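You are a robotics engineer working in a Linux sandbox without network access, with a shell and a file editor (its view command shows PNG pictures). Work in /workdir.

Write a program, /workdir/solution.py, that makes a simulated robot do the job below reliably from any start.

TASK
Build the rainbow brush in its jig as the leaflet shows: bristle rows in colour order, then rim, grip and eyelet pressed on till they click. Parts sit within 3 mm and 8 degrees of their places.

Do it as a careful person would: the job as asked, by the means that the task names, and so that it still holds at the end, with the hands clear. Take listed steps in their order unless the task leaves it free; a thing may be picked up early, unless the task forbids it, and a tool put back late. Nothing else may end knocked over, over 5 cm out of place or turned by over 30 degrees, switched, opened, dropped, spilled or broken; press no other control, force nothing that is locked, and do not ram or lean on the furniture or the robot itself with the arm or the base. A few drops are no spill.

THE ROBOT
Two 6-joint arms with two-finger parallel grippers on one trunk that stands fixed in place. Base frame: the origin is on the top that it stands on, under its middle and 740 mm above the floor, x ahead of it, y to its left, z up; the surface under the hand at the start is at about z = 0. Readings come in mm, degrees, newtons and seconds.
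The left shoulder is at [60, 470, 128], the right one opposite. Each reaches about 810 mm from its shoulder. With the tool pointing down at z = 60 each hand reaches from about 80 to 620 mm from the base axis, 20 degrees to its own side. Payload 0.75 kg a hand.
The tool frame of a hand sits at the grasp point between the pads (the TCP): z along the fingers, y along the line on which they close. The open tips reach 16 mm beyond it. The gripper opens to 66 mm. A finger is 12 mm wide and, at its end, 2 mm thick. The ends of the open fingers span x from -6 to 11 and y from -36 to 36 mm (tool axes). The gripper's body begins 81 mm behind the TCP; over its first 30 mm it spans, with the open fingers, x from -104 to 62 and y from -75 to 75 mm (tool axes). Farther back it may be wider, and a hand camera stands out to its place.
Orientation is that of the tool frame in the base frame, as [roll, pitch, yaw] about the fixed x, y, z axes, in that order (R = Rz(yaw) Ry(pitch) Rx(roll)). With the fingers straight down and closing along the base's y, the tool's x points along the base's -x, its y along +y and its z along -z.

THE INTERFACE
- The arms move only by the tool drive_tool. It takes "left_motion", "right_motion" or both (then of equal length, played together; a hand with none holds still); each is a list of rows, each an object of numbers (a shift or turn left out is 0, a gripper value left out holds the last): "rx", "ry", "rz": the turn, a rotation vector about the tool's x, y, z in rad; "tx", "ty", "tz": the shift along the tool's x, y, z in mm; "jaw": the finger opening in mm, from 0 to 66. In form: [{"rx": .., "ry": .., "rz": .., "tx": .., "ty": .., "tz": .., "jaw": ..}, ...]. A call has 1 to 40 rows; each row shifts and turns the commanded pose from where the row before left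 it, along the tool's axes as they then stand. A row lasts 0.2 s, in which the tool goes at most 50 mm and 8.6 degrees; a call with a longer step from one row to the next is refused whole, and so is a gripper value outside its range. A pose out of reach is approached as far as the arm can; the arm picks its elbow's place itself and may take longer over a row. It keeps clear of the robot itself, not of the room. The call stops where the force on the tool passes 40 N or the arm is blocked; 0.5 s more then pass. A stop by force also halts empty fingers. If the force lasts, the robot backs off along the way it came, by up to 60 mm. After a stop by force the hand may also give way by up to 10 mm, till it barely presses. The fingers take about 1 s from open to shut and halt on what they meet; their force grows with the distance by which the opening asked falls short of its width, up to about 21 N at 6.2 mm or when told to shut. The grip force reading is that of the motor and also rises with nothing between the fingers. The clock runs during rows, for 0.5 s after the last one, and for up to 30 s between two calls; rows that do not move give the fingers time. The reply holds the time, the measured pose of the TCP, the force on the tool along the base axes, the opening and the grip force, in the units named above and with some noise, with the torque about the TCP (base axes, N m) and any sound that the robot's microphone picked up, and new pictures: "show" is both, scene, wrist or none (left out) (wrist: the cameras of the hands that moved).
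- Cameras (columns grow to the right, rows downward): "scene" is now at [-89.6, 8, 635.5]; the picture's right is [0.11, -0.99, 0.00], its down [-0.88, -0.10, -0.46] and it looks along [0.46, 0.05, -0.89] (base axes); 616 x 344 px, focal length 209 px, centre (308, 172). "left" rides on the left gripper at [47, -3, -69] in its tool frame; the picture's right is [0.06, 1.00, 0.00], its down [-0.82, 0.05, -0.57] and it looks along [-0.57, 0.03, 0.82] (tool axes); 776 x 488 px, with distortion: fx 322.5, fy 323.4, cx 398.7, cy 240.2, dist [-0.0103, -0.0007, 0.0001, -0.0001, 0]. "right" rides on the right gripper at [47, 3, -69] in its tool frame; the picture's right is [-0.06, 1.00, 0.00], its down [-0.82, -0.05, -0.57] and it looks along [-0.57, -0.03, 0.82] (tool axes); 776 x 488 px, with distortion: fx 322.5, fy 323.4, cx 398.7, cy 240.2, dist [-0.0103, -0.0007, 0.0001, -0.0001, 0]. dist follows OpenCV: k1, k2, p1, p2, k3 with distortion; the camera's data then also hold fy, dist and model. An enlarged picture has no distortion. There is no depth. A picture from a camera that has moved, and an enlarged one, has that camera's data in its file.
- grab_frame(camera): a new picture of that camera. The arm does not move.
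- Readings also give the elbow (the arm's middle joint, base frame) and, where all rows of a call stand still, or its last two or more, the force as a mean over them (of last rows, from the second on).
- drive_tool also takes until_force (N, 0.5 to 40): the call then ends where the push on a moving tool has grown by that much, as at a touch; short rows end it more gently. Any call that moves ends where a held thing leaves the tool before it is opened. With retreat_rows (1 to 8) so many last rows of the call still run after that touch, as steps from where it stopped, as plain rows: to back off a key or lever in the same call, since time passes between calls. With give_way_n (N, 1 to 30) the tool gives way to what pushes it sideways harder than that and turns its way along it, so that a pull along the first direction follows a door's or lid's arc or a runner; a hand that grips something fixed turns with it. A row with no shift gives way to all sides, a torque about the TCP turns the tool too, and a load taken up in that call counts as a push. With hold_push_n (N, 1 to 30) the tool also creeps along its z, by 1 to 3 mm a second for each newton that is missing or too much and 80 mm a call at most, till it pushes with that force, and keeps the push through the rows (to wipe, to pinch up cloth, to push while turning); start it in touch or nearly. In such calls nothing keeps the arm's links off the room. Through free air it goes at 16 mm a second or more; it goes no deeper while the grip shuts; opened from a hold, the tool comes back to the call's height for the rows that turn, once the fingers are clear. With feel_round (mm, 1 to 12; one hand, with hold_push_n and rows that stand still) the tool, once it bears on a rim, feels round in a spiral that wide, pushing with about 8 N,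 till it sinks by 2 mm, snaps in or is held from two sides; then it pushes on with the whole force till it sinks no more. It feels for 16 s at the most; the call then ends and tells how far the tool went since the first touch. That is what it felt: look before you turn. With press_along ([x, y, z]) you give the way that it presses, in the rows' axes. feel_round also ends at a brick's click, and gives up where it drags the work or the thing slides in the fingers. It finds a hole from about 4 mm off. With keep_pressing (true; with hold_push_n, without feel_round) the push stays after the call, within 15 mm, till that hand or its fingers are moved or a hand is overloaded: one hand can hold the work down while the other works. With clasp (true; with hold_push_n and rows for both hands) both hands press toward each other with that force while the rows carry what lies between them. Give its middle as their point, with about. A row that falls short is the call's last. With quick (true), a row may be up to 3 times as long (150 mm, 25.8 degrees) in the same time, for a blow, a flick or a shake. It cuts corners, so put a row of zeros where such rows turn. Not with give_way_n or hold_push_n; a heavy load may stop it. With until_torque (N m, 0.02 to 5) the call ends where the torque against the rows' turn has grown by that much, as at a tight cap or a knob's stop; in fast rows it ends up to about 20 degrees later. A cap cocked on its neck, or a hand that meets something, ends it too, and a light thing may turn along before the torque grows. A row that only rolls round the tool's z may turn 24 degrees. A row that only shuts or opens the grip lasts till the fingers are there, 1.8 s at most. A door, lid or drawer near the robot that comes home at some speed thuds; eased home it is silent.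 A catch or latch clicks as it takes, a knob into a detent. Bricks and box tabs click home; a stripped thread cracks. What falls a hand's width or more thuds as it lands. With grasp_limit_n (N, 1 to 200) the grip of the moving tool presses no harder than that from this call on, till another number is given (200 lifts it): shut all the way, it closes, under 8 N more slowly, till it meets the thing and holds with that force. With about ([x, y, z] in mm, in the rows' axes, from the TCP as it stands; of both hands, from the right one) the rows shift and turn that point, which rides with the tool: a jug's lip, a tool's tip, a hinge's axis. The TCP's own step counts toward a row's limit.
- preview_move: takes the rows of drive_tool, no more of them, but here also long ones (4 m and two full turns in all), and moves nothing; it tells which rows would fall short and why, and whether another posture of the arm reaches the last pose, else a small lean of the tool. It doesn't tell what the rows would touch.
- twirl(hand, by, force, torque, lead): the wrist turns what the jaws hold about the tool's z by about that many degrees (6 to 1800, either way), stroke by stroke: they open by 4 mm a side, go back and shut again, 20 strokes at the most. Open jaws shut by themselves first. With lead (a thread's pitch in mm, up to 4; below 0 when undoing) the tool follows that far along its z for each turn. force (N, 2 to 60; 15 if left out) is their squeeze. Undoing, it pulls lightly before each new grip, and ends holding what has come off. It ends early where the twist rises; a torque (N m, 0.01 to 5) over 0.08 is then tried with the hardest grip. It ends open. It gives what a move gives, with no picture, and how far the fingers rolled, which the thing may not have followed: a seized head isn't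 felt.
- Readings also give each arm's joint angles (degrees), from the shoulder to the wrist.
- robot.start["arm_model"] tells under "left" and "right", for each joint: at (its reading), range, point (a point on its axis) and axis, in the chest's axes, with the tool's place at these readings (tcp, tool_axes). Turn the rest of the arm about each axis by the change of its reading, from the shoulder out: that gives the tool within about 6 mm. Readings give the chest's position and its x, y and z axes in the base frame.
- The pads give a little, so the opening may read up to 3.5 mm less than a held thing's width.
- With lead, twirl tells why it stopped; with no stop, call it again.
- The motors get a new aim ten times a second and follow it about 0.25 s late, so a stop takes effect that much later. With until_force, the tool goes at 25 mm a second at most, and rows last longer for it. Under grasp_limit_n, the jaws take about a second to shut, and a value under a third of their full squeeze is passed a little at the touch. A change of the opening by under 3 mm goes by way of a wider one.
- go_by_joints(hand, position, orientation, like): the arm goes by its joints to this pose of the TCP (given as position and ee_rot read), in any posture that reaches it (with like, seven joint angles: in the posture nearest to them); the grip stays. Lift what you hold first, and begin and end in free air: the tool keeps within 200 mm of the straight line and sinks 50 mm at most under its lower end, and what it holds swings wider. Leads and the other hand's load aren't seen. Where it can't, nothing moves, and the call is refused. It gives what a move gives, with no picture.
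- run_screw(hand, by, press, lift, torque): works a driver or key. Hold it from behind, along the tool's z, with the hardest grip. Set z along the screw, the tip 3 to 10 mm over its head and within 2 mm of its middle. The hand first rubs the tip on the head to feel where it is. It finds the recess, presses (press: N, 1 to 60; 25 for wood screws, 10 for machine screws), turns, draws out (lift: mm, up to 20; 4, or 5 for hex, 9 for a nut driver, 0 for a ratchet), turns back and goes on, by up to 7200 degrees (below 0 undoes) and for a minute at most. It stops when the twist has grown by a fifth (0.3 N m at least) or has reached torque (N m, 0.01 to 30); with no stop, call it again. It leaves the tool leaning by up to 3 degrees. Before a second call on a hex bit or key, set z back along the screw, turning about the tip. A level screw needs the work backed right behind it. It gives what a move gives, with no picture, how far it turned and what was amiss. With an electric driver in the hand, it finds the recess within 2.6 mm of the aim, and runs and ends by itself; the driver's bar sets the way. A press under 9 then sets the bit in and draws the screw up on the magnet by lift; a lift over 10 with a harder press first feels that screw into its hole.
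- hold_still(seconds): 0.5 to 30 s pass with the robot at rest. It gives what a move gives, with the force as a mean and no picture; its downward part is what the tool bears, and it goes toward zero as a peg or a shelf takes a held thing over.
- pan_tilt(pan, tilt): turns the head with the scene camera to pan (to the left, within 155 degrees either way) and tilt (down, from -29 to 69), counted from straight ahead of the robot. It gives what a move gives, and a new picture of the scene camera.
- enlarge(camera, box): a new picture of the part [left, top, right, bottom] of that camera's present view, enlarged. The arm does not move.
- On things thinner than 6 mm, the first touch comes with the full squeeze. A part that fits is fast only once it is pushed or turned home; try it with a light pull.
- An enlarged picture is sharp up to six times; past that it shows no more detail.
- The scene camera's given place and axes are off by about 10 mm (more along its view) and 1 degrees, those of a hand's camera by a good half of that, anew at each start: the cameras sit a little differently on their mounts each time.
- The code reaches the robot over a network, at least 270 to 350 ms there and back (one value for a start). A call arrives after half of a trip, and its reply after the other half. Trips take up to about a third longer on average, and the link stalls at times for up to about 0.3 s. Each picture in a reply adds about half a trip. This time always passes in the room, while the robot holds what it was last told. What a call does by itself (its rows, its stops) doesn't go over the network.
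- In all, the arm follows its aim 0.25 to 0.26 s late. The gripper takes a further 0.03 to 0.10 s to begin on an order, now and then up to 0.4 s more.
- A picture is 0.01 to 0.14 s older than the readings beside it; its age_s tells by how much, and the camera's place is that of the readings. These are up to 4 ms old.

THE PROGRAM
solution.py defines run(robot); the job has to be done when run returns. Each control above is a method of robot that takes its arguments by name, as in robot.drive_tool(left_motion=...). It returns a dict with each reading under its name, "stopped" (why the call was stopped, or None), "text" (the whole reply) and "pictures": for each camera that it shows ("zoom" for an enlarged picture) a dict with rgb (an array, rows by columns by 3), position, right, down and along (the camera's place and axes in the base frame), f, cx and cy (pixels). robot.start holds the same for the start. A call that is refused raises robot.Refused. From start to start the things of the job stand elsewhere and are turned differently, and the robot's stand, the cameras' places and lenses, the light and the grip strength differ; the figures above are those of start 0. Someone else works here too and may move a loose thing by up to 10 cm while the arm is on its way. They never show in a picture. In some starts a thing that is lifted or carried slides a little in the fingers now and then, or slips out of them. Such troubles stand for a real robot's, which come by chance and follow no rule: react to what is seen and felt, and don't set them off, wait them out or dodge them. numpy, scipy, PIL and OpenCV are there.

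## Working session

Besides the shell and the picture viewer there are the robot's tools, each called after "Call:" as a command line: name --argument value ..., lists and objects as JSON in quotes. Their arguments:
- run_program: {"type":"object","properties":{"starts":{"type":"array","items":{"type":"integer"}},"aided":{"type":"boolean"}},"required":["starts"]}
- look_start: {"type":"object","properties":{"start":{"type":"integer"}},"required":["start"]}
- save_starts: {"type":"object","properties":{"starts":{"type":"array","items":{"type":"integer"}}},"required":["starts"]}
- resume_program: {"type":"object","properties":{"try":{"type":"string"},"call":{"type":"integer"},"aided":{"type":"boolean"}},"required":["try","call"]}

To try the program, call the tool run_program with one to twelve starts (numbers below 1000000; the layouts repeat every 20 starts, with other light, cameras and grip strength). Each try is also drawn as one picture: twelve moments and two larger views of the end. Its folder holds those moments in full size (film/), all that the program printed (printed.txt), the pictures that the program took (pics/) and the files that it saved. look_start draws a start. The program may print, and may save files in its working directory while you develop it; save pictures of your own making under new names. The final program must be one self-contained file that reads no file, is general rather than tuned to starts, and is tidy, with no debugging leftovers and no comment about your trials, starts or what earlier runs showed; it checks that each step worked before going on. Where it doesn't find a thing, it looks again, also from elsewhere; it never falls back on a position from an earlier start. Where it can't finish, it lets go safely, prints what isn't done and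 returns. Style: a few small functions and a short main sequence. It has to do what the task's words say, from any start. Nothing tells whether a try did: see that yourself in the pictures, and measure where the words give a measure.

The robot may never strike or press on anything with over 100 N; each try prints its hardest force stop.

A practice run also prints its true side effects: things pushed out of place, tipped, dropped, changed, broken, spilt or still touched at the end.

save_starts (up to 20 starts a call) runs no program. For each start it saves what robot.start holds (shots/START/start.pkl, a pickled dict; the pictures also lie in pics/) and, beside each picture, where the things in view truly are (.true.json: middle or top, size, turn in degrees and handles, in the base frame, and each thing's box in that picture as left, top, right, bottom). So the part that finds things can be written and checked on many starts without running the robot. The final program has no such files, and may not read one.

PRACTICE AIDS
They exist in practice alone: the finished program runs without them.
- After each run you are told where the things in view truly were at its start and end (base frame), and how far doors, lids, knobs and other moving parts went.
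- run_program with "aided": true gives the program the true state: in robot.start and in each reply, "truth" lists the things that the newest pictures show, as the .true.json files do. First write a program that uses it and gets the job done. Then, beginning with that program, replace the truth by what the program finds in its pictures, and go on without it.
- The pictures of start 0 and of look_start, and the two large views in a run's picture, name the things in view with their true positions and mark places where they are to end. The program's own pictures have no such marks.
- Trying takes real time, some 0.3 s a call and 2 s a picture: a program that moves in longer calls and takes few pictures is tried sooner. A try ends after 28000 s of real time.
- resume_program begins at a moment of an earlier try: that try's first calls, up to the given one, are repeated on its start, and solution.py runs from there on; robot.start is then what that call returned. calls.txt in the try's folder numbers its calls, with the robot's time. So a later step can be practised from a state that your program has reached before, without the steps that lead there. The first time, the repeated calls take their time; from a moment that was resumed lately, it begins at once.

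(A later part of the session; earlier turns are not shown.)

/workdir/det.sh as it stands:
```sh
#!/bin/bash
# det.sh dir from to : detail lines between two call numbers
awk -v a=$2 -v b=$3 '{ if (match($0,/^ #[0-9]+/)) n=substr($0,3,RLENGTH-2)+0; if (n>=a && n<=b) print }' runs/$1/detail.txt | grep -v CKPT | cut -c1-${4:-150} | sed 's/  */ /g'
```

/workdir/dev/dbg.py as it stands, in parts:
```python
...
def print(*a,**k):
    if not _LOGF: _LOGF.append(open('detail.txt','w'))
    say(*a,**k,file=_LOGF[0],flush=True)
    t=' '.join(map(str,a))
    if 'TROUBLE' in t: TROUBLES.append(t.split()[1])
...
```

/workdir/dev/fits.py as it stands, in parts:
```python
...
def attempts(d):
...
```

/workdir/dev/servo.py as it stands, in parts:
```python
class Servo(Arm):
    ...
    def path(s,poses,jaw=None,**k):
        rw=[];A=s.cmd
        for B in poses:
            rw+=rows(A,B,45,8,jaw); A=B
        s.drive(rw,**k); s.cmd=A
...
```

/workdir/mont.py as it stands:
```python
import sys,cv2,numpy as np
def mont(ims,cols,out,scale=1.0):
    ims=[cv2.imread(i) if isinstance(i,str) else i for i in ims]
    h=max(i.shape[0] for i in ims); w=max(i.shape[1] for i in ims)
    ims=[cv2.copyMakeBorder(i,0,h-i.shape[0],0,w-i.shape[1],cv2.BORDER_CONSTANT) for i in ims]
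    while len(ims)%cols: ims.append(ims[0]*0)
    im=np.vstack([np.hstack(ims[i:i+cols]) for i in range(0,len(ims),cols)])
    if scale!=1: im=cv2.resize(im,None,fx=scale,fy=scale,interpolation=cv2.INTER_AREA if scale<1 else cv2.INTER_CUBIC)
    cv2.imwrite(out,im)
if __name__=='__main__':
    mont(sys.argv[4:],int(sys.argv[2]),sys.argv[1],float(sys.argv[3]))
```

Call:
run_program --starts '[140,151,138,145,143,146,147,148,154,155,156,157]' --aided true

```text
start 140: the program ran to its end; ended at 921 s after 572 calls; force stops 0; side effects: none; picture: runs/045_start140/film.png
truly, at the start (base frame, mm): red bristle row middle [241.0, 36.0, 14.0], turned 180.0 degrees; orange bristle row middle [238.0, -242.0, 14.0], turned 178.0 degrees; yellow bristle row middle [276.0, 296.0, 14.0], turned 49.0 degrees; green bristle row middle [453.0, -212.0, 14.0], turned -57.0 degrees; teal bristle row middle [271.0, -27.0, 14.0], turned 146.0 degrees; blue bristle row middle [484.0, -405.0, 14.0], turned 165.0 degrees; purple bristle row middle [336.0, 206.0, 14.0], turned -51.0 degrees; brush rim middle [134.0, -335.0, 5.0], turned 134.0 degrees; handle grip middle [493.0, 150.0, 6.0], turned -155.0 degrees; hanging eyelet middle [341.0, -295.0, 7.0], turned 63.0 degrees; brush body middle [370.0, -86.0, 16.0], turned -90.0 degrees; leaflet middle [616.0, -133.0, 133.0], turned -96.0 degrees; eyelet stand middle [335.0, -400.0, 5.0], turned -90.0 degrees
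truly, at the end (base frame, mm): yellow bristle row middle [371.0, -126.0, 29.0], turned 90.0 degrees; teal bristle row middle [371.0, -155.0, 29.0], turned 90.0 degrees; purple bristle row middle [371.0, -183.0, 29.0], turned -90.0 degrees; brush rim middle [371.0, -141.0, 25.0], turned 90.0 degrees; handle grip middle [370.0, -34.0, 21.0], turned 90.0 degrees; hanging eyelet middle [370.0, 14.0, 20.0], turned 122.0 degrees; eyelet stand middle [335.0, -400.0, 5.0], turned -90.0 degrees
fitted 10 calls 572
troubles

start 151: the program ran to its end; ended at 823 s after 547 calls; force stops 0; side effects: none; picture: runs/045_start151/film.png
truly, at the start (base frame, mm): red bristle row middle [228.0, -142.0, 14.0], turned -4.0 degrees; orange bristle row middle [26.0, -150.0, 14.0], turned 44.0 degrees; yellow bristle row middle [247.0, 122.0, 14.0], turned 76.0 degrees; green bristle row middle [25.0, -261.0, 14.0], turned -97.0 degrees; teal bristle row middle [131.0, 218.0, 14.0], turned 160.0 degrees; blue bristle row middle [298.0, -328.0, 14.0], turned -109.0 degrees; purple bristle row middle [185.0, 85.0, 14.0], turned 143.0 degrees; brush rim middle [-60.0, -361.0, 5.0], turned 106.0 degrees; handle grip middle [249.0, 34.0, 6.0], turned -153.0 degrees; leaflet middle [450.0, -129.0, 133.0], turned -89.0 degrees; brush body middle [170.0, -86.0, 16.0], turned -90.0 degrees; eyelet stand middle [135.0, -400.0, 5.0], turned -90.0 degrees
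truly, at the end (base frame, mm): red bristle row middle [170.0, -98.0, 29.0], turned 90.0 degrees; orange bristle row middle [170.0, -112.0, 29.0], turned 90.0 degrees; yellow bristle row middle [170.0, -126.0, 29.0], turned 90.0 degrees; green bristle row middle [170.0, -140.0, 29.0], turned -90.0 degrees; teal bristle row middle [170.0, -154.0, 29.0], turned 90.0 degrees; blue bristle row middle [170.0, -168.0, 29.0], turned 90.0 degrees; brush rim middle [169.0, -140.0, 25.0], turned -90.0 degrees; handle grip middle [170.0, -33.0, 21.0], turned -90.0 degrees; hanging eyelet middle [171.0, 15.0, 20.0], turned -71.0 degrees; eyelet stand middle [135.0, -400.0, 5.0], turned -90.0 degrees
fitted 10 calls 547
troubles 406

start 138: the program ran to its end; ended at 873 s after 539 calls; force stops 0; side effects: none; picture: runs/045_start138/film.png
truly, at the start (base frame, mm): red bristle row middle [541.0, 52.0, 14.0], turned -121.0 degrees; orange bristle row middle [324.0, -389.0, 14.0], turned -12.0 degrees; yellow bristle row middle [412.0, 143.0, 14.0], turned -129.0 degrees; green bristle row middle [208.0, -299.0, 14.0], turned -94.0 degrees; teal bristle row middle [253.0, 28.0, 14.0], turned 79.0 degrees; blue bristle row middle [523.0, -139.0, 14.0], turned -21.0 degrees; purple bristle row middle [505.0, 93.0, 14.0], turned 149.0 degrees; brush rim middle [252.0, -200.0, 5.0], turned -120.0 degrees; handle grip middle [357.0, -133.0, 6.0], turned 85.0 degrees; hanging eyelet middle [280.0, -370.0, 7.0], turned -9.0 degrees; brush body middle [420.0, -36.0, 16.0], turned -90.0 degrees; eyelet stand middle [385.0, -350.0, 5.0], turned -90.0 degrees; leaflet middle [709.0, -37.0, 133.0], turned -91.0 degrees
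truly, at the end (base frame, mm): red bristle row middle [419.0, -47.0, 29.0], turned -90.0 degrees; yellow bristle row middle [420.0, -76.0, 29.0], turned 90.0 degrees; green bristle row middle [420.0, -89.0, 29.0], turned -90.0 degrees; teal bristle row middle [419.0, -103.0, 29.0], turned 90.0 degrees; blue bristle row middle [419.0, -118.0, 29.0], turned 90.0 degrees; purple bristle row middle [419.0, -131.0, 29.0], turned -90.0 degrees; brush rim middle [419.0, -90.0, 25.0], turned -90.0 degrees; handle grip middle [419.0, 17.0, 21.0], turned -90.0 degrees; hanging eyelet middle [420.0, 65.0, 20.0], turned -154.0 degrees; eyelet stand middle [385.0, -350.0, 5.0], turned -90.0 degrees
fitted 10 calls 539
troubles

start 145: the program ran to its end; ended at 715 s after 467 calls; force stops 0; side effects: none; picture: runs/045_start145/film.png
truly, at the start (base frame, mm): red bristle row middle [246.0, 74.0, 14.0], turned 142.0 degrees; orange bristle row middle [457.0, -320.0, 14.0], turned 119.0 degrees; yellow bristle row middle [405.0, 282.0, 14.0], turned -127.0 degrees; green bristle row middle [447.0, -240.0, 14.0], turned 16.0 degrees; teal bristle row middle [256.0, 122.0, 14.0], turned 83.0 degrees; blue bristle row middle [410.0, -357.0, 14.0], turned 153.0 degrees; purple bristle row middle [322.0, 68.0, 14.0], turned -134.0 degrees; brush rim middle [393.0, -497.0, 5.0], turned -2.0 degrees; handle grip middle [194.0, -38.0, 6.0], turned 113.0 degrees; hanging eyelet middle [193.0, -216.0, 7.0], turned -32.0 degrees; eyelet stand middle [335.0, -400.0, 5.0], turned -90.0 degrees; brush body middle [370.0, -86.0, 16.0], turned -90.0 degrees
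truly, at the end (base frame, mm): red bristle row middle [370.0, -97.0, 29.0], turned 89.0 degrees; yellow bristle row middle [369.0, -126.0, 29.0], turned 89.0 degrees; green bristle row middle [369.0, -140.0, 29.0], turned 89.0 degrees; teal bristle row middle [369.0, -154.0, 29.0], turned 89.0 degrees; blue bristle row middle [369.0, -167.0, 29.0], turned -91.0 degrees; purple bristle row middle [368.0, -181.0, 29.0], turned -91.0 degrees; brush rim middle [369.0, -140.0, 25.0], turned 90.0 degrees; handle grip middle [370.0, -33.0, 21.0], turned 89.0 degrees; hanging eyelet middle [371.0, 15.0, 20.0], turned -1.0 degrees; eyelet stand middle [335.0, -400.0, 5.0], turned -90.0 degrees
fitted 10 calls 467
troubles

start 143: the program ran to its end; ended at 709 s after 457 calls; force stops 0; side effects: none; picture: runs/045_start143/film.png
truly, at the start (base frame, mm): red bristle row middle [40.0, 189.0, 14.0], turned 69.0 degrees; orange bristle row middle [416.0, -116.0, 14.0], turned 124.0 degrees; yellow bristle row middle [164.0, 29.0, 14.0], turned -40.0 degrees; green bristle row middle [69.0, -103.0, 14.0], turned -125.0 degrees; teal bristle row middle [412.0, -55.0, 14.0], turned -118.0 degrees; blue bristle row middle [203.0, -117.0, 14.0], turned -58.0 degrees; purple bristle row middle [371.0, 165.0, 14.0], turned -154.0 degrees; brush rim middle [218.0, -216.0, 5.0], turned 2.0 degrees; handle grip middle [114.0, 185.0, 6.0], turned -31.0 degrees; hanging eyelet middle [85.0, -57.0, 7.0], turned 177.0 degrees; brush body middle [320.0, -36.0, 16.0], turned -90.0 degrees; leaflet middle [597.0, -47.0, 133.0], turned -93.0 degrees; eyelet stand middle [285.0, -350.0, 5.0], turned -90.0 degrees
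truly, at the end (base frame, mm): orange bristle row middle [319.0, -63.0, 29.0], turned 89.0 degrees; yellow bristle row middle [319.0, -77.0, 29.0], turned -90.0 degrees; green bristle row middle [319.0, -90.0, 29.0], turned -90.0 degrees; teal bristle row middle [319.0, -104.0, 29.0], turned -90.0 degrees; blue bristle row middle [318.0, -119.0, 29.0], turned -90.0 degrees; purple bristle row middle [318.0, -133.0, 29.0], turned 89.0 degrees; brush rim middle [319.0, -91.0, 25.0], turned 90.0 degrees; handle grip middle [320.0, 16.0, 21.0], turned -90.0 degrees; hanging eyelet middle [320.0, 64.0, 20.0], turned 177.0 degrees; eyelet stand middle [285.0, -350.0, 5.0], turned -90.0 degrees
fitted 10 calls 457
troubles

start 146: the program ran to its end; ended at 946 s after 598 calls; force stops 0; side effects: none; picture: runs/045_start146/film.png
truly, at the start (base frame, mm): red bristle row middle [311.0, 169.0, 14.0], turned -149.0 degrees; orange bristle row middle [453.0, -25.0, 14.0], turned 110.0 degrees; yellow bristle row middle [205.0, 114.0, 14.0], turned 162.0 degrees; green bristle row middle [470.0, -202.0, 14.0], turned -120.0 degrees; teal bristle row middle [228.0, 46.0, 14.0], turned -115.0 degrees; blue bristle row middle [530.0, -425.0, 14.0], turned -117.0 degrees; purple bristle row middle [408.0, 201.0, 14.0], turned 133.0 degrees; brush rim middle [259.0, -176.0, 5.0], turned -97.0 degrees; handle grip middle [408.0, 105.0, 6.0], turned 68.0 degrees; hanging eyelet middle [393.0, -323.0, 7.0], turned -96.0 degrees; brush body middle [370.0, -86.0, 16.0], turned -90.0 degrees; leaflet middle [651.0, -15.0, 133.0], turned -90.0 degrees; eyelet stand middle [335.0, -400.0, 5.0], turned -90.0 degrees
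truly, at the end (base frame, mm): red bristle row middle [370.0, -98.0, 29.0], turned 89.0 degrees; orange bristle row middle [369.0, -112.0, 29.0], turned 89.0 degrees; green bristle row middle [369.0, -140.0, 29.0], turned -91.0 degrees; teal bristle row middle [369.0, -154.0, 29.0], turned -91.0 degrees; blue bristle row middle [369.0, -168.0, 29.0], turned -91.0 degrees; purple bristle row middle [369.0, -181.0, 29.0], turned 89.0 degrees; brush rim middle [369.0, -140.0, 25.0], turned -91.0 degrees; handle grip middle [370.0, -33.0, 21.0], turned 89.0 degrees; hanging eyelet middle [371.0, 15.0, 20.0], turned -40.0 degrees; eyelet stand middle [335.0, -400.0, 5.0], turned -90.0 degrees
fitted 10 calls 598
troubles 450

start 147: the program ran to its end; ended at 776 s after 489 calls; force stops 0; side effects: none; picture: runs/045_start147/film.png
truly, at the start (base frame, mm): red bristle row middle [292.0, 227.0, 14.0], turned -140.0 degrees; orange bristle row middle [329.0, -255.0, 14.0], turned -107.0 degrees; yellow bristle row middle [52.0, 84.0, 14.0], turned 4.0 degrees; green bristle row middle [137.0, -318.0, 14.0], turned -69.0 degrees; teal bristle row middle [240.0, 135.0, 14.0], turned -167.0 degrees; blue bristle row middle [191.0, -85.0, 14.0], turned 30.0 degrees; purple bristle row middle [96.0, 24.0, 14.0], turned -4.0 degrees; brush rim middle [128.0, -218.0, 5.0], turned 100.0 degrees; handle grip middle [261.0, 27.0, 6.0], turned 92.0 degrees; hanging eyelet middle [133.0, -51.0, 7.0], turned 50.0 degrees; brush body middle [320.0, -36.0, 16.0], turned -90.0 degrees; leaflet middle [551.0, -28.0, 133.0], turned -105.0 degrees; eyelet stand middle [285.0, -350.0, 5.0], turned -90.0 degrees
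truly, at the end (base frame, mm): red bristle row middle [320.0, -48.0, 29.0], turned 90.0 degrees; orange bristle row middle [320.0, -62.0, 29.0], turned -90.0 degrees; yellow bristle row middle [320.0, -76.0, 29.0], turned -90.0 degrees; green bristle row middle [320.0, -90.0, 29.0], turned 90.0 degrees; teal bristle row middle [320.0, -105.0, 29.0], turned 90.0 degrees; blue bristle row middle [320.0, -118.0, 29.0], turned 90.0 degrees; brush rim middle [320.0, -90.0, 25.0], turned 90.0 degrees; handle grip middle [320.0, 17.0, 21.0], turned 90.0 degrees; hanging eyelet middle [320.0, 65.0, 20.0], turned 48.0 degrees; eyelet stand middle [285.0, -350.0, 5.0], turned -90.0 degrees
fitted 10 calls 489
troubles 367

start 148: the program ran to its end; ended at 1048 s after 632 calls; force stops 0; side effects: none; picture: runs/045_start148/film.png
truly, at the start (base frame, mm): red bristle row middle [113.0, 80.0, 14.0], turned -52.0 degrees; orange bristle row middle [350.0, -20.0, 14.0], turned 58.0 degrees; yellow bristle row middle [498.0, 291.0, 14.0], turned 71.0 degrees; green bristle row middle [138.0, -140.0, 14.0], turned -106.0 degrees; teal bristle row middle [600.0, 223.0, 14.0], turned -172.0 degrees; blue bristle row middle [495.0, -17.0, 14.0], turned 169.0 degrees; purple bristle row middle [424.0, 117.0, 14.0], turned -97.0 degrees; brush rim middle [532.0, -462.0, 5.0], turned -153.0 degrees; handle grip middle [250.0, -88.0, 6.0], turned 54.0 degrees; brush body middle [420.0, -36.0, 16.0], turned -90.0 degrees; eyelet stand middle [385.0, -350.0, 5.0], turned -90.0 degrees; leaflet middle [685.0, -40.0, 133.0], turned -95.0 degrees
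truly, at the end (base frame, mm): red bristle row middle [420.0, -48.0, 29.0], turned -90.0 degrees; orange bristle row middle [420.0, -62.0, 29.0], turned 90.0 degrees; yellow bristle row middle [419.0, -76.0, 29.0], turned -90.0 degrees; teal bristle row middle [419.0, -104.0, 29.0], turned -90.0 degrees; purple bristle row middle [419.0, -132.0, 29.0], turned 90.0 degrees; brush rim middle [419.0, -90.0, 25.0], turned -90.0 degrees; handle grip middle [420.0, 17.0, 21.0], turned 90.0 degrees; hanging eyelet middle [420.0, 65.0, 20.0], turned -106.0 degrees; eyelet stand middle [385.0, -350.0, 5.0], turned -90.0 degrees
fitted 10 calls 632
troubles 577

start 154: the program ran to its end; ended at 893 s after 571 calls; force stops 0; side effects: none; picture: runs/045_start154/film.png
truly, at the start (base frame, mm): red bristle row middle [314.0, 170.0, 14.0], turned 73.0 degrees; orange bristle row middle [215.0, 78.0, 14.0], turned 170.0 degrees; yellow bristle row middle [271.0, 412.0, 14.0], turned -136.0 degrees; green bristle row middle [183.0, -368.0, 14.0], turned 85.0 degrees; teal bristle row middle [113.0, 269.0, 14.0], turned -41.0 degrees; blue bristle row middle [408.0, -126.0, 14.0], turned 92.0 degrees; purple bristle row middle [273.0, 284.0, 14.0], turned 54.0 degrees; brush rim middle [122.0, -198.0, 5.0], turned -99.0 degrees; handle grip middle [218.0, -34.0, 6.0], turned -96.0 degrees; hanging eyelet middle [414.0, -70.0, 7.0], turned -41.0 degrees; brush body middle [320.0, 14.0, 16.0], turned -90.0 degrees; leaflet middle [569.0, 118.0, 133.0], turned -88.0 degrees; eyelet stand middle [285.0, -300.0, 5.0], turned -90.0 degrees
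truly, at the end (base frame, mm): red bristle row middle [320.0, 2.0, 29.0], turned 91.0 degrees; orange bristle row middle [320.0, -12.0, 29.0], turned -90.0 degrees; yellow bristle row middle [321.0, -26.0, 29.0], turned -90.0 degrees; green bristle row middle [321.0, -39.0, 29.0], turned -89.0 degrees; teal bristle row middle [320.0, -54.0, 29.0], turned 91.0 degrees; blue bristle row middle [321.0, -68.0, 29.0], turned 90.0 degrees; purple bristle row middle [321.0, -82.0, 29.0], turned -90.0 degrees; brush rim middle [321.0, -40.0, 25.0], turned -89.0 degrees; handle grip middle [320.0, 67.0, 21.0], turned -90.0 degrees; hanging eyelet middle [320.0, 115.0, 20.0], turned 18.0 degrees; eyelet stand middle [285.0, -300.0, 5.0], turned -90.0 degrees
fitted 10 calls 571
troubles

start 155: the program ran to its end; ended at 736 s after 486 calls; force stops 0; side effects: none; picture: runs/045_start155/film.png
truly, at the start (base frame, mm): red bristle row middle [396.0, 339.0, 14.0], turned 111.0 degrees; orange bristle row middle [438.0, -41.0, 14.0], turned 9.0 degrees; yellow bristle row middle [229.0, -38.0, 14.0], turned 73.0 degrees; green bristle row middle [481.0, -417.0, 14.0], turned -144.0 degrees; teal bristle row middle [227.0, 15.0, 14.0], turned 58.0 degrees; blue bristle row middle [310.0, -346.0, 14.0], turned 147.0 degrees; purple bristle row middle [259.0, 101.0, 14.0], turned 120.0 degrees; brush rim middle [272.0, -479.0, 5.0], turned 168.0 degrees; handle grip middle [408.0, 162.0, 6.0], turned -105.0 degrees; brush body middle [370.0, -86.0, 16.0], turned -90.0 degrees; leaflet middle [645.0, -62.0, 133.0], turned -91.0 degrees; eyelet stand middle [335.0, -400.0, 5.0], turned -90.0 degrees
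truly, at the end (base frame, mm): red bristle row middle [369.0, -99.0, 29.0], turned 90.0 degrees; orange bristle row middle [369.0, -113.0, 29.0], turned 90.0 degrees; yellow bristle row middle [369.0, -127.0, 29.0], turned 90.0 degrees; green bristle row middle [369.0, -140.0, 29.0], turned -90.0 degrees; teal bristle row middle [369.0, -155.0, 29.0], turned 89.0 degrees; blue bristle row middle [369.0, -168.0, 29.0], turned -90.0 degrees; purple bristle row middle [369.0, -182.0, 29.0], turned 90.0 degrees; brush rim middle [369.0, -141.0, 25.0], turned -91.0 degrees; handle grip middle [369.0, -34.0, 21.0], turned -90.0 degrees; hanging eyelet middle [370.0, 14.0, 20.0], turned -45.0 degrees; eyelet stand middle [335.0, -400.0, 5.0], turned -90.0 degrees
fitted 10 calls 486
troubles

start 156: the program ran to its end; ended at 636 s after 420 calls; force stops 0; side effects: none; picture: runs/045_start156/film.png
truly, at the start (base frame, mm): red bristle row middle [393.0, 64.0, 14.0], turned 69.0 degrees; orange bristle row middle [76.0, -285.0, 14.0], turned -76.0 degrees; yellow bristle row middle [363.0, 147.0, 14.0], turned -114.0 degrees; green bristle row middle [260.0, -359.0, 14.0], turned 2.0 degrees; teal bristle row middle [155.0, 92.0, 14.0], turned 116.0 degrees; blue bristle row middle [477.0, -155.0, 14.0], turned 75.0 degrees; purple bristle row middle [180.0, -21.0, 14.0], turned -76.0 degrees; brush rim middle [177.0, -196.0, 5.0], turned -151.0 degrees; handle grip middle [161.0, -81.0, 6.0], turned 62.0 degrees; brush body middle [370.0, -86.0, 16.0], turned -90.0 degrees; eyelet stand middle [335.0, -400.0, 5.0], turned -90.0 degrees; leaflet middle [651.0, -44.0, 133.0], turned -87.0 degrees
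truly, at the end (base frame, mm): red bristle row middle [370.0, -98.0, 29.0], turned 90.0 degrees; orange bristle row middle [370.0, -112.0, 29.0], turned -90.0 degrees; yellow bristle row middle [370.0, -126.0, 29.0], turned -90.0 degrees; green bristle row middle [370.0, -140.0, 29.0], turned 90.0 degrees; teal bristle row middle [370.0, -154.0, 29.0], turned 89.0 degrees; blue bristle row middle [369.0, -168.0, 29.0], turned 90.0 degrees; purple bristle row middle [369.0, -182.0, 29.0], turned -90.0 degrees; brush rim middle [369.0, -140.0, 25.0], turned -90.0 degrees; handle grip middle [370.0, -33.0, 21.0], turned 90.0 degrees; hanging eyelet middle [371.0, 15.0, 20.0], turned -76.0 degrees; eyelet stand middle [335.0, -400.0, 5.0], turned -90.0 degrees
fitted 10 calls 420
troubles

start 157: the program ran to its end; ended at 996 s after 610 calls; force stops 0; side effects: none; picture: runs/045_start157/film.png
truly, at the start (base frame, mm): red bristle row middle [407.0, 215.0, 14.0], turned -154.0 degrees; orange bristle row middle [127.0, -261.0, 14.0], turned -175.0 degrees; yellow bristle row middle [299.0, 58.0, 14.0], turned -21.0 degrees; green bristle row middle [325.0, -282.0, 14.0], turned 77.0 degrees; teal bristle row middle [208.0, 187.0, 14.0], turned -138.0 degrees; blue bristle row middle [313.0, -352.0, 14.0], turned -28.0 degrees; purple bristle row middle [141.0, 243.0, 14.0], turned 62.0 degrees; brush rim middle [265.0, -127.0, 5.0], turned 64.0 degrees; handle grip middle [82.0, -131.0, 6.0], turned 62.0 degrees; hanging eyelet middle [-31.0, -184.0, 7.0], turned -82.0 degrees; leaflet middle [435.0, -36.0, 133.0], turned -91.0 degrees; brush body middle [170.0, -86.0, 16.0], turned -90.0 degrees
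truly, at the end (base frame, mm): red bristle row middle [170.0, -98.0, 29.0], turned -90.0 degrees; orange bristle row middle [170.0, -113.0, 29.0], turned -90.0 degrees; yellow bristle row middle [171.0, -127.0, 29.0], turned 90.0 degrees; green bristle row middle [171.0, -141.0, 29.0], turned -90.0 degrees; teal bristle row middle [170.0, -154.0, 29.0], turned -90.0 degrees; blue bristle row middle [171.0, -169.0, 29.0], turned 90.0 degrees; purple bristle row middle [170.0, -182.0, 29.0], turned 90.0 degrees; brush rim middle [171.0, -141.0, 25.0], turned -90.0 degrees; handle grip middle [170.0, -34.0, 21.0], turned 90.0 degrees; hanging eyelet middle [170.0, 14.0, 20.0], turned -110.0 degrees; eyelet stand middle [135.0, -400.0, 5.0], turned -90.0 degrees
fitted 10 calls 610
troubles
```

```bash
cd /workdir; grep -H "^Trying" runs/045_*/detail.txt | cut -c1-220; for p in row rim grip eyelet; do echo $p $(python3 dev/fits.py $p runs/045_* | wc -l) $(python3 dev/fits.py $p runs/045_* | grep -c MISS); done; python3 dev/fits.py MISS runs/045_* | cut -c1-150; grep -c shallow runs/045_*/detail.txt | tr '\n' ' '
```

```text
runs/045_start146/detail.txt:Trying the brush rim again: the brush rim is not where it was
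runs/045_start147/detail.txt:Trying the brush rim again: the brush rim is not where it was
runs/045_start148/detail.txt:Trying the hanging eyelet again: the hanging eyelet does not go into its seat
runs/045_start151/detail.txt:Trying the brush rim again: the right arm was stopped in row 13 (right hand): the held thing left the tool; the commanded pose is now the measured one
row 97 13
rim 12 0
grip 13 1
eyelet 18 6
045 145 yell 167 held  2.5 -18.8  -7 |  0.2  0.7 | -1.4 -0.3  0.3 | -0.1 -0.0  0.0 | -2.1  0.4  0.5 P0 MISS  j0.77 p0.81
045 145 gree 212 held  1.9 -14.5  -7 |  0.2  0.3 | -1.4 -0.7  0.5 | -0.8  0.3  0.1 | -2.4  0.6  0.9 P0 MISS  j0.51 p0.82
045 145 hang 429 held -1.4 -7.3   4 | -0.1  1.4 | -3.6  1.9 -0.5 |  1.4  2.3 -0.7 | -0.2  0.6 -1.7 P8 MISS  j0.91 p0.88
045 146 teal 280 held  1.9 -12.5  -7 |  0.4 -0.5 | -1.5 -0.2 -0.1 | -0.9  1.2 -0.3 | -1.1  1.9  0.4 P0 MISS  j0.82 p0.88
045 146 teal 292 held  1.5 -12.9  -7 |  1.0 -0.8 | -1.0 -0.3  0.6 |  0.2  3.7  0.4 |  1.9  9.4  0.2 P0 MISS  j0.79 p0.86
045 146 teal 304 held  1.7 -12.7  -8 |  1.0  0.3 | -3.5  0.1  0.1 | -2.2  0.7 -0.7 | -2.2  2.8  0.2 P0 MISS  j0.81 p0.81
045 146 purp 415 held  0.8 -13.2  -8 |  1.3 -0.3 | -0.8 -1.2 -0.7 |  2.3  1.7 -3.2 |  2.9  1.5 -8.3 P0 MISS  j0.88 p0.88
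045 146 hang 561 held  0.6 -9.2  -8 |  1.1 -0.1 | -2.2  0.3 -1.9 | -0.4  0.9 -3.2 |  0.1  1.0 -3.3 P8 MISS  j0.87 p0.86
045 148 hand 462 held  1.8 -6.8 -16 |  0.4  1.2 | -2.0 -0.3 -0.0 |  1.1  2.5 -0.7 |  0.0  1.1  0.2 P0 MISS  j0.80 p0.85
045 148 hang 532 held -3.9 -1.7   2 |  0.7 -1.1 | -4.3 -0.6  1.7 | -0.4 -1.2  1.5 |  0.8 -3.5 -1.4 P8 MISS  j0.92 p0.82
045 148 hang 544 held -5.0 -2.8   4 | -0.7  0.3 | -2.3  0.3  0.7 | -0.3 -1.0  0.4 | -0.7 -2.3 -2.2 P8 MISS  j0.90 p0.77
045 148 hang 556 held -4.9 -2.9   4 |  1.2  0.4 | -5.8 -0.8  0.7 |  1.2 -3.1  0.5 | -1.0 -1.3 -2.2 P8 MISS  j0.85 p0.70
045 148 hang 568 held -4.6 -2.7   4 |  0.8  1.0 | -3.0 -1.1  0.6 |  0.5 -1.8  0.4 | -1.0 -2.4 -2.1 P8 MISS  j0.77 p0.72
045 151 yell 123 held  1.8 -9.2 -12 |  0.5 -0.3 |  0.4 -2.1 -2.5 |  0.5 -0.2 -4.5 |  0.1 -0.5 -8.5 P0 MISS  j0.82 p0.90
045 154 oran 132 held  2.6 -14.0  -9 |  1.0 -0.3 | -0.5 -1.4 -1.6 | -0.4  2.3 -2.1 | -0.7  0.5 -7.5 P0 MISS  j0.76 p0.87
045 154 oran 141 held  2.7 -13.6  -8 |  1.2  0.4 |  0.0  0.4 -0.9 |  0.2  2.9 -1.0 | -0.0  7.8 -0.7 P0 MISS  j0.86 p0.71
045 157 yell 203 held  2.0 -14.2  -8 | -0.3 -0.5 | -0.5 -1.2 -0.8 |  0.1  0.7 -0.8 | -5.5  1.7  0.2 P0 MISS  j0.82 p0.82
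045 157 teal 340 held  0.7 -15.3  -7 | -0.9  0.9 | -1.1 -1.1 -0.5 | -0.7  0.9 -0.7 | -5.5  1.2 -0.6 P0 MISS  j0.79 p0.86
045 157 teal 352 held  2.5 -13.8 -11 |  0.4 -0.5 | -0.2 -0.8 -0.9 |  0.1  1.5 -1.2 | -6.3  2.1 -0.4 P0 MISS  j0.83 p0.79
045 157 purp 461 held  0.8 -13.6  -7 |  0.5 -0.1 | -2.5 -0.8 -0.4 | -2.2  0.4 -0.3 | -6.8  1.5  0.0 P0 MISS  j0.78 p0.83
runs/045_start138/detail.txt:3 runs/045_start140/detail.txt:3 runs/045_start143/detail.txt:4 runs/045_start145/detail.txt:7 runs/045_start146/detail.txt:4 runs/045_start147/detail.txt:1 runs/045_start148/detail.txt:10 runs/045_start151/detail.txt:1 runs/045_start154/detail.txt:2 runs/045_start155/detail.txt:3 runs/045_start156/detail.txt:4 runs/045_start157/detail.txt:2 
```

```bash
cd /workdir && for x in "151 380 410" "146 425 455" "147 345 372" "148 550 580"; do set -- $x; echo "--- $1"; ./det.sh 045_start$1 $2 $3 | grep -v "home?" | cut -c1-190 | tail -16; done; python3 dev/fits.py eyelet runs/045_* | cut -c1-150
```

```text
--- 151
 #397 brush 0.99 [ -46.5 -361.5 0. -0.4 -0.3 106.5]
 #399 brush 0.98 [ -46.7 -361.2 0. -0.3 -0.2 106.6]
 shut 403 width 11.0 10.6 [-0. 0.8 0.7 -0.3 0.1 0.2]
 #406 stopped in row 13 (right hand): the held thing left the tool; the commanded pose is now the measured one ['stopped in row 13 (right hand): the 
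Trying the brush rim again: the right arm was stopped in row 13 (right hand): the held thing left the tool; the commanded pose is now the measured one
 TROUBLE 406 [([-64.0, -342.0, 5.0], 110.0, 0)]
--- 146
 #433 purple 0.96 [ 376.7 -184.4 16.9 -0.7 -1.2 -89.2]
== brush rim 433
 #439 jig 0.83 [374.1 -89.2 0.7 -1. 1.7 -89.2]
 #439 red 0.84 [ 374.4 -101.8 15.9 -1.4 1.8 -89. ]
 #439 orange 0.86 [ 374.5 -115.8 16. -1.8 1.2 -89.3]
 #439 yellow 0.68 [ 374.6 -128.9 16.7 -0.5 1.9 -89.7]
 #439 green 0.71 [ 374.9 -143.2 16.3 -0.3 1.8 -88.1]
 #439 teal 0.89 [ 375.1 -156.9 16.2 -1.2 1.6 -89.6]
 #439 blue 0.92 [ 375.1 -171.1 15.9 -2.8 1. -91. ]
 #439 purple 0.94 [ 376.9 -185. 14.9 -0.2 0.9 -89.3]
 #445 brush 0.97 [ 263.4 -178.3 -0.4 -0.2 0.1 82.6]
 find 445 ['0 0.97'] [ 263.4 -178.3 -0.4 0. 0. 82.6] tilt 0 [([259.0, -176.0, 5.0], -97.0, 0)]
 #450 brush 0.02 [ 251.4 -158.9 -0. -0. 0. -97.1]
 #450 brush 0.03 [ 256.2 -162.1 6.6 21.1 19.3 -93.8]
Trying the brush rim again: the brush rim is not where it was
 TROUBLE 450 [([254.0, -79.0, 5.0], -98.0, 0)]
--- 147
 #356 jig 0.83 [329.7 -40. -1.1 -0.6 1. -89.9]
 #356 jig 0.60 [330.1 -32.9 -1.9 0.2 -0.1 -90.4]
 #356 jig 0.83 [329.6 -39.9 -0.9 -0.6 1.1 -89.8]
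 #356 red 0.83 [329.6 -52.2 14.2 -0.8 0.7 -89.6]
 #356 orange 0.88 [329.5 -66.4 14.6 -1.3 0.9 -89.5]
 #356 yellow 0.78 [329.4 -80.6 14.9 -2.2 -0.3 -90.1]
 #356 green 0.72 [329.5 -93.5 15. 0.1 1.9 -89.8]
 #356 teal 0.90 [ 329.6 -107.6 14.8 -0.2 1.6 -90.1]
 #356 blue 0.83 [ 329.8 -121.7 14.3 -0.6 1.6 -90.2]
 #356 purple 0.77 [ 330.6 -135.8 14.4 -0.5 0.3 -93. ]
 #362 brush 0.90 [ 135.3 -216.6 -0.2 -0. -0.1 99.4]
 find 362 ['0 0.90'] [ 135.3 -216.6 -0.2 0. 0. 99.4] tilt 0 [([128.0, -218.0, 5.0], 100.0, 0)]
 #367 brush 0.02 [ 135.2 -216.2 -0.1 0. 0. -82. ]
 #367 brush 0.21 [ 122.6 -228. 1.5 -9.6 -6.4 -86.7]
Trying the brush rim again: the brush rim is not where it was
 TROUBLE 367 [([69.0, -251.0, 5.0], 98.0, 0)]
--- 148
 #566 jig 0.77 [421.7 -34.6 -0.8 1.4 -1. -89.8]
 #568 hanging 0.84 [420.3 65.1 27.9 -20.9 17.9 88.4]
 #568 jig 0.92 [421.9 -34.4 0.4 1.1 -0.8 -89.8]
 hover 568 [0.82 1. 4.78] held [-4.6 0.1 -2.7 -0.7 3.8 -0.1]
 shallow [-2.88 -1.08 0.71]
 dip [-2.95 -1.11 0.61] [-2.9, 4.7, 2.9] [([421.0, 68.0, 30.0], 15.0, 21)]
 push [ 0.51 -1.81 0.38] [-0.7, -3.3, 6.8] [([422.0, 71.0, 30.0], 15.0, 20)]
 level [-1.03 -2.39 -2.12] [-5.5, 6.4, 0.7] [([422.0, 66.0, 27.0], 17.0, 3), ([419.0, -36.0, 16.0], -90.0, 0)]
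 press 4 [-0.8 2.2 -3.7] [3.6, -2.6, 10.4] 
 press 8 [-0.8 2. -3.6] [-0.1, 1.7, 12.5] 
 #575 hanging 0.76 [423. 66.3 19.1 -0.4 -1.1 90.4]
 #575 jig 0.82 [421.6 -35.2 -0.5 1.1 -0.9 -89.7]
 seen [-0.01 -2.37 -0.9 ] [-0. -2.4 5.1 0.2 -0.3 0. ] [([422.0, 66.0, 27.0], 17.0, 3)]
 MISS hanging eyelet 575
Trying the hanging eyelet again: the hanging eyelet does not go into its seat
 TROUBLE 577 [([422.0, 65.0, 41.0], 16.0, 3)]
045 138 hang 516 held -1.6 -5.3   2 | -0.1 -0.8 | -2.7  0.6 -2.2 | -1.0 -0.7 -2.8 | -1.2 -0.6 -3.8 P5 TOP c j0.98 p0.81
045 140 hang 549 held  1.6 -5.7  -8 |  1.1 -0.0 | -2.5 -0.3 -1.2 |  0.1  0.1 -4.1 | -0.5  0.1 -4.1 P5 TOP c j0.93 p0.86
045 143 hang 433 held  0.9 -6.6  -8 |  0.3 -1.2 | -4.2  0.5 -0.4 |  0.8  0.7 -2.2 | -0.5 -0.1 -4.5 P5 TOP c j0.88 p0.87
045 145 hang 429 held -1.4 -7.3   4 | -0.1  1.4 | -3.6  1.9 -0.5 |  1.4  2.3 -0.7 | -0.2  0.6 -1.7 P8 MISS  j0.91 p0.88
045 145 hang 443 held -1.2 -7.3   3 |  1.1  0.1 | -1.6  0.2 -1.0 | -0.4  0.8 -1.4 | -1.1 -0.8 -3.6 P5 TOP c j0.94 p0.74
045 146 hang 561 held  0.6 -9.2  -8 |  1.1 -0.1 | -2.2  0.3 -1.9 | -0.4  0.9 -3.2 |  0.1  1.0 -3.3 P8 MISS  j0.87 p0.86
045 146 hang 572 held -0.7 -7.7   3 |  0.6 -1.0 | -0.8  0.1 -1.4 |  0.6  0.7 -3.5 |  1.0  0.5 -4.7 P20 TOP c j0.87 p0.64
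045 147 hang 476 held -1.8 -9.2  -6 | -0.8  1.1 | -2.6 -0.2 -3.2 | -1.3 -0.0 -3.2 | -0.5  0.4 -3.8 P8  c j0.88 p0.86
045 148 hang 532 held -3.9 -1.7   2 |  0.7 -1.1 | -4.3 -0.6  1.7 | -0.4 -1.2  1.5 |  0.8 -3.5 -1.4 P8 MISS  j0.92 p0.82
045 148 hang 544 held -5.0 -2.8   4 | -0.7  0.3 | -2.3  0.3  0.7 | -0.3 -1.0  0.4 | -0.7 -2.3 -2.2 P8 MISS  j0.90 p0.77
045 148 hang 556 held -4.9 -2.9   4 |  1.2  0.4 | -5.8 -0.8  0.7 |  1.2 -3.1  0.5 | -1.0 -1.3 -2.2 P8 MISS  j0.85 p0.70
045 148 hang 568 held -4.6 -2.7   4 |  0.8  1.0 | -3.0 -1.1  0.6 |  0.5 -1.8  0.4 | -1.0 -2.4 -2.1 P8 MISS  j0.77 p0.72
045 148 hang 610 held -1.7 -9.0   3 | -0.4 -0.8 | -2.8 -0.2 -1.7 | -2.1  0.0 -3.5 | -0.6 -0.4 -4.2 P5 TOP c j0.94 p0.91
045 151 hang 535 held  0.8 -8.8   3 | -0.7  1.5 | -2.9  0.3 -1.9 | -0.7  0.0 -2.7 | -0.8 -0.1 -4.6 P8  c j0.91 p0.86
045 154 hang 549 held -0.5 -10.9   3 | -0.2 -0.6 | -1.9  0.5 -3.2 | -0.1  0.4 -3.8 | -1.2  0.2 -6.3 P5 TOP c j0.91 p0.91
045 155 hang 474 held  1.8 -8.4  -8 |  1.4  0.1 | -4.7  0.2 -0.6 | -0.4  0.1 -2.4 | -0.6  1.1 -3.2 P4  c j0.95 p0.80
045 156 hang 406 held -2.2 -9.7   4 |  0.2 -0.2 | -3.3  0.0 -1.2 | -0.3  0.3 -1.3 | -1.3  0.2 -4.4 P4  c j0.97 p0.79
045 157 hang 599 held -0.7 -8.3   3 | -0.9 -0.4 | -1.6  0.3 -2.3 |  0.4  0.2 -4.0 | -0.7  0.7 -4.7 P4  c j0.95 p0.87
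```

```bash
cd /workdir && cat > dev/rowstat.py <<'EOF'
import sys,glob; sys.path.insert(0,'dev'); from fits import *
A=[a for d in sys.argv[2:] for a in attempts(d) if sys.argv[1] in a['part'] and 'level' in a]
D=np.array([a['dip'] for a in A]); M=np.array([a['miss'] and a['level'][2]>-5 for a in A])
for k,n in enumerate('xyz'):
    print(n,end=': ')
    for lo in np.arange(-5,2.1,0.5):
        s=(D[:,k]>=lo)&(D[:,k]<lo+.5)
        if s.any(): print('%.1f:%d/%d'%(lo,M[s].sum(),s.sum()),end='  ')
    print()
H=np.array([a['hover'] for a in A]); print('hover',H.mean(0).round(2),H.std(0).round(2),'dip',D.mean(0).round(2),D.std(0).round(2))
EOF
python3 dev/rowstat.py row runs/04[1-5]_*; grep -B1 "MISS" runs/045_start146/detail.txt runs/045_start151/detail.txt runs/045_start154/detail.txt | grep seen | cut -c1-200; ./det.sh 045_start148 505 530 | cut -c1-150
```

```text
x: -3.5:1/2  -3.0:0/3  -2.5:5/11  -2.0:3/24  -1.5:10/59  -1.0:7/82  -0.5:3/78  0.0:1/39  0.5:0/12  1.0:0/2  1.5:0/1  
y: -4.0:0/1  -3.5:0/4  -3.0:0/27  -2.5:3/50  -2.0:2/104  -1.5:8/58  -1.0:10/44  -0.5:4/21  0.0:3/5  
z: -5.0:0/1  -4.5:0/3  -4.0:0/8  -3.5:0/8  -3.0:0/24  -2.5:0/39  -2.0:0/76  -1.5:2/63  -1.0:7/38  -0.5:8/29  0.0:5/13  0.5:3/6  1.0:3/3  1.5:2/3  
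hover [ 0.54 -0.07  4.52] [0.55 0.62 1.25] dip [-0.68 -1.58 -1.46] [0.79 0.71 1.06]
runs/045_start146/detail.txt-  seen [-2.09 -2.49  1.18] [-2.  -2.5  9.8  1.3  0.7  0.2] [([373.0, -149.0, 38.0], -90.0, 1)]
runs/045_start146/detail.txt-  seen [ 1.55 13.74  1.59] [ 1.3 13.8  9.8  2.1 -0.5 -0.8] [([385.0, -153.0, 38.0], -90.0, 1)]
runs/045_start146/detail.txt-  seen [-2.77  7.45  1.11] [-2.8  7.5  9.5  1.6 -0.1  0. ] [([374.0, -149.0, 38.0], -89.0, 1)]
runs/045_start146/detail.txt-  seen [ 2.02  6.25 -7.25] [ 2.3  6.2  1.4  0.9 -1.5  1. ] [([372.0, -181.0, 29.0], 91.0, 1)]
runs/045_start146/detail.txt-  seen [-2.48  1.11 -2.32] [-2.4  1.1  4.7  2.5 11.2 -0.3] [([371.0, 16.0, 26.0], -40.0, 9)]
runs/045_start151/detail.txt-  seen [ 3.1  -0.17 -6.5 ] [ 3.4 -0.2  2.   0.  -5.9  0.7] [([171.0, -125.0, 29.0], 91.0, 4)]
runs/045_start154/detail.txt-  seen [ 0.72  5.   -6.25] [ 0.4  5.1  2.6  0.4 -0.3 -0.9] [([320.0, -13.0, 31.0], -90.0, 0)]
runs/045_start154/detail.txt-  seen [1.35 6.95 0.58] [ 1.1  7.   9.   1.9  1.  -0.9] [([326.0, -13.0, 38.0], -90.0, 1)]
 #515 hanging 0.88 [322.4 -29.5 1.8 -0. -0. -0. ]
 find 515 ['0 0.88'] [322.4 -29.5 1.8 0. 0. 0. ] tilt 0 [([320.0, -31.0, 7.0], 47.0, 0)]
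 #520 hanging 0.87 [322.7 -30.3 1.9 -0. -0. 120. ]
 #522 hanging 0.87 [322.8 -30.6 1.3 -0.1 -0.1 120. ]
 shut 526 width 18.0 16.6 [-2.5 0.3 -6.8 -0.1 -0.4 0.1]
 #530 hanging 0.83 [421.3 63.1 47.4 -20.9 20. 89. ]
 #530 jig 0.95 [422.9 -34.8 0. 0.5 0.3 -89.5]
```

```bash
cd /workdir && grep -h "^  shut" runs/04[45]_*/detail.txt | python3 -c "
import sys,re,numpy as np
X=np.array([[float(x) for x in re.findall(r'-?\d+\.?\d*',l)] for l in sys.stdin])
for k,n in zip((3,4,5),'xyz'): print(n,np.percentile(X[:,k],[0,1,5,25,50,75,95,99,100]).round(1))
print(len(X)); print(X[abs(X[:,5])>3][:,:6])
"; ./det.sh 045_start146 413 421 | cut -c1-170;  ./det.sh 045_start154 130 138 | cut -c1-170; ./det.sh 045_start151 122 129 | cut -c1-170; python3 mont.py v/a.jpg 3 0.7 runs/045_start146/o4[12][0-9]_[pj].jpg | tail -1; ls runs/045_start146/o4[12][0-9]_[pj].jpg
```

```text
x [-4.1 -3.2 -1.3 -0.5 -0.1  0.3  1.4  2.8  4.9]
y [-3.8 -2.  -1.3 -0.5  0.   0.4  1.2  1.9  4.3]
z [-6.8 -3.4 -1.8 -0.6 -0.1  0.4  1.7  3.6  5.6]
325
[[ 6.09e+02  1.80e+01  1.65e+01  3.70e+00 -3.00e-01  3.60e+00]
 [ 5.27e+02  1.80e+01  1.65e+01 -4.10e+00 -1.10e+00 -3.30e+00]
 [ 3.21e+02  2.85e+01  2.82e+01  4.90e+00  9.00e-01  5.20e+00]
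 [ 4.03e+02  1.50e+01  1.37e+01  1.50e+00  2.90e+00  3.70e+00]
 [ 4.80e+01  6.50e+00  7.80e+00 -3.90e+00 -3.00e-01 -3.20e+00]
 [ 1.30e+02  2.59e+01  2.48e+01 -1.10e+00 -1.40e+00 -3.40e+00]
 [ 4.90e+01  1.80e+01  1.70e+01  1.40e+00  4.30e+00  5.60e+00]
 [ 1.61e+02  2.85e+01  2.78e+01  5.00e-01 -3.20e+00  3.50e+00]
 [ 3.16e+02  1.80e+01  1.70e+01 -3.40e+00  1.20e+00 -4.30e+00]
 [ 2.31e+02  6.50e+00  5.00e+00  4.00e-01 -1.00e+00 -3.90e+00]
 [ 3.90e+02  1.80e+01  1.69e+01 -3.00e-01  1.00e-01 -3.20e+00]
 [ 5.26e+02  1.80e+01  1.66e+01 -2.50e+00  3.00e-01 -6.80e+00]
 [ 2.64e+02  2.85e+01  2.78e+01  2.30e+00  1.70e+00  3.10e+00]]
 #413 purple 0.91 [ 373.6 -182.3 50.8 6.2 11.5 -90.2]
 #413 jig 0.88 [375.2 -86.7 1.7 -0.1 0.2 -90. ]
 #415 purple 0.88 [ 373.8 -181.6 31.5 5.8 12.2 -90. ]
 #415 jig 0.89 [375.6 -86.5 1.8 0. 0.2 -90. ]
 hover 415 [ 1.33 -0.31 3.94] held [ 0.8 0.6 -13.2 1.7 -8.4 -1.1]
 dip [-0.82 -1.16 -0.72] [-0.2, -1.2, 8.3] [([370.0, -182.0, 38.0], 90.0, 13)]
 push [ 2.34 1.68 -3.2 ] [-3.4, 2.8, 5.8] [([373.0, -185.0, 35.0], 91.0, 13)]
 level [ 2.86 1.46 -8.32] [-5.4, -5.5, 1.7] [([372.0, -181.0, 29.0], 91.0, 1), ([371.0, -86.0, 16.0], -90.0, 0)]
 #419 purple 0.87 [ 382.1 -184.6 16.9 -1.4 -0.5 -89.1]
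 #419 jig 0.76 [375.7 -87.4 1.1 -1. 1.4 -90.1]
 #419 jig 0.77 [375.8 -87.4 1. -1. 1.4 -90.1]
 #419 jig 0.40 [375.3 -82.1 1. 0.3 0. -90.1]
 #419 jig 0.59 [375.8 -88.8 1.6 -0.4 1.3 -90.2]
 seen [ 2.02 6.25 -7.25] [ 2.3 6.2 1.4 0.9 -1.5 1. ] [([372.0, -181.0, 29.0], 91.0, 1)]
 MISS purple bristle row 419
 #130 orange 0.87 [317.7 -12.7 51.8 7.2 10.9 -90.5]
 #130 jig 0.91 [320.8 12.4 0.6 -0. -0.4 -90.3]
 #132 orange 0.88 [318.1 -14.1 31.8 6.5 11. -89.9]
 #132 jig 0.76 [320.7 12.4 0.6 -0.1 -0.4 -90.3]
 hover 132 [ 1.02 -0.27 4.88] held [ 2.6 0.7 -14. 0.5 -8.6 -0.6]
 dip [-0.47 -1.4 -1.55] [-0.7, 1.1, 1.9] [([319.0, -16.0, 39.0], -90.0, 13)]
 push [-0.42 2.29 -2.07] [-3.0, 5.5, 3.7] [([322.0, -16.0, 38.0], -89.0, 13)]
 level [-0.67 0.5 -7.5 ] [-3.4, -6.0, 0.2] [([320.0, -13.0, 31.0], -90.0, 1), ([320.0, 13.0, 16.0], -90.0, 0)]
 #136 orange 0.71 [325.1 -14.6 18.4 -0.1 -0.9 -91.1]
 #136 jig 0.92 [320.8 12.3 0.2 -0.2 -0.5 -90.2]
 seen [ 0.72 5. -6.25] [ 0.4 5.1 2.6 0.4 -0.3 -0.9] [([320.0, -13.0, 31.0], -90.0, 0)]
 MISS orange bristle row 136
 #123 yellow 0.90 [ 179.4 -123.1 31.9 7.2 11.5 -89.5]
 #123 jig 0.85 [180.2 -84.5 0.4 -0.2 -0.2 -89.7]
 hover 123 [ 0.53 -0.3 5.12] held [ 1.8 -0.6 -9.2 0.1 -12.2 0. ]
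 dip [ 0.43 -2.11 -2.49] [0.2, -1.3, 5.1] [([170.0, -127.0, 37.0], 90.0, 9)]
 push [ 0.45 -0.17 -4.49] [-3.8, 5.4, 4.6] [([172.0, -128.0, 35.0], 91.0, 8)]
 level [ 0.06 -0.48 -8.5 ] [-3.3, -9.4, 7.5] [([171.0, -125.0, 29.0], 91.0, 4), ([171.0, -86.0, 16.0], -90.0, 0)]
 #127 yellow 0.93 [ 180.5 -126. 16.9 -4.8 -4.5 -88.8]
 #127 jig 0.87 [179.8 -83.5 -0. -0.3 0.1 -89.6]
 seen [ 3.1 -0.17 -6.5 ] [ 3.4 -0.2 2. 0. -5.9 0.7] [([171.0, -125.0, 29.0], 91.0, 4)]
 MISS yellow bristle row 127
runs/045_start146/o413_j.jpg
runs/045_start146/o413_p.jpg
runs/045_start146/o415_j.jpg
runs/045_start146/o415_p.jpg
runs/045_start146/o419_j.jpg
runs/045_start146/o419_p.jpg
runs/045_start146/o422_j.jpg
runs/045_start146/o422_p.jpg
runs/045_start146/o424_j.jpg
runs/045_start146/o424_p.jpg
runs/045_start146/o428_j.jpg
runs/045_start146/o428_p.jpg
```

```bash
cd /workdir && python3 mont.py v/a.jpg 2 1 runs/045_start146/o415_p.jpg runs/045_start146/o419_p.jpg runs/045_start154/o136_p.jpg runs/045_start151/o127_p.jpg; grep -h "^  seen" runs/04[45]_*/detail.txt | grep -E "29\.0\]" | python3 -c "
import sys,re,numpy as np
X=np.array([[float(x) for x in re.findall(r'-?\d+\.?\d*',l)][:3] for l in sys.stdin])
for k,n in zip((0,1,2),'xyz'): print(n,np.percentile(X[:,k],[0,1,5,25,50,75,95,99,100]).round(1))"
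```

```text
x [-0.4 -0.2  0.   0.7  1.2  1.7  2.3  2.9  3.1]
y [-1.  -0.9 -0.7 -0.3 -0.1  0.3  0.9  1.1  6.2]
z [-8.8 -8.7 -8.4 -8.  -7.6 -7.2 -6.8 -6.5 -6.2]
```

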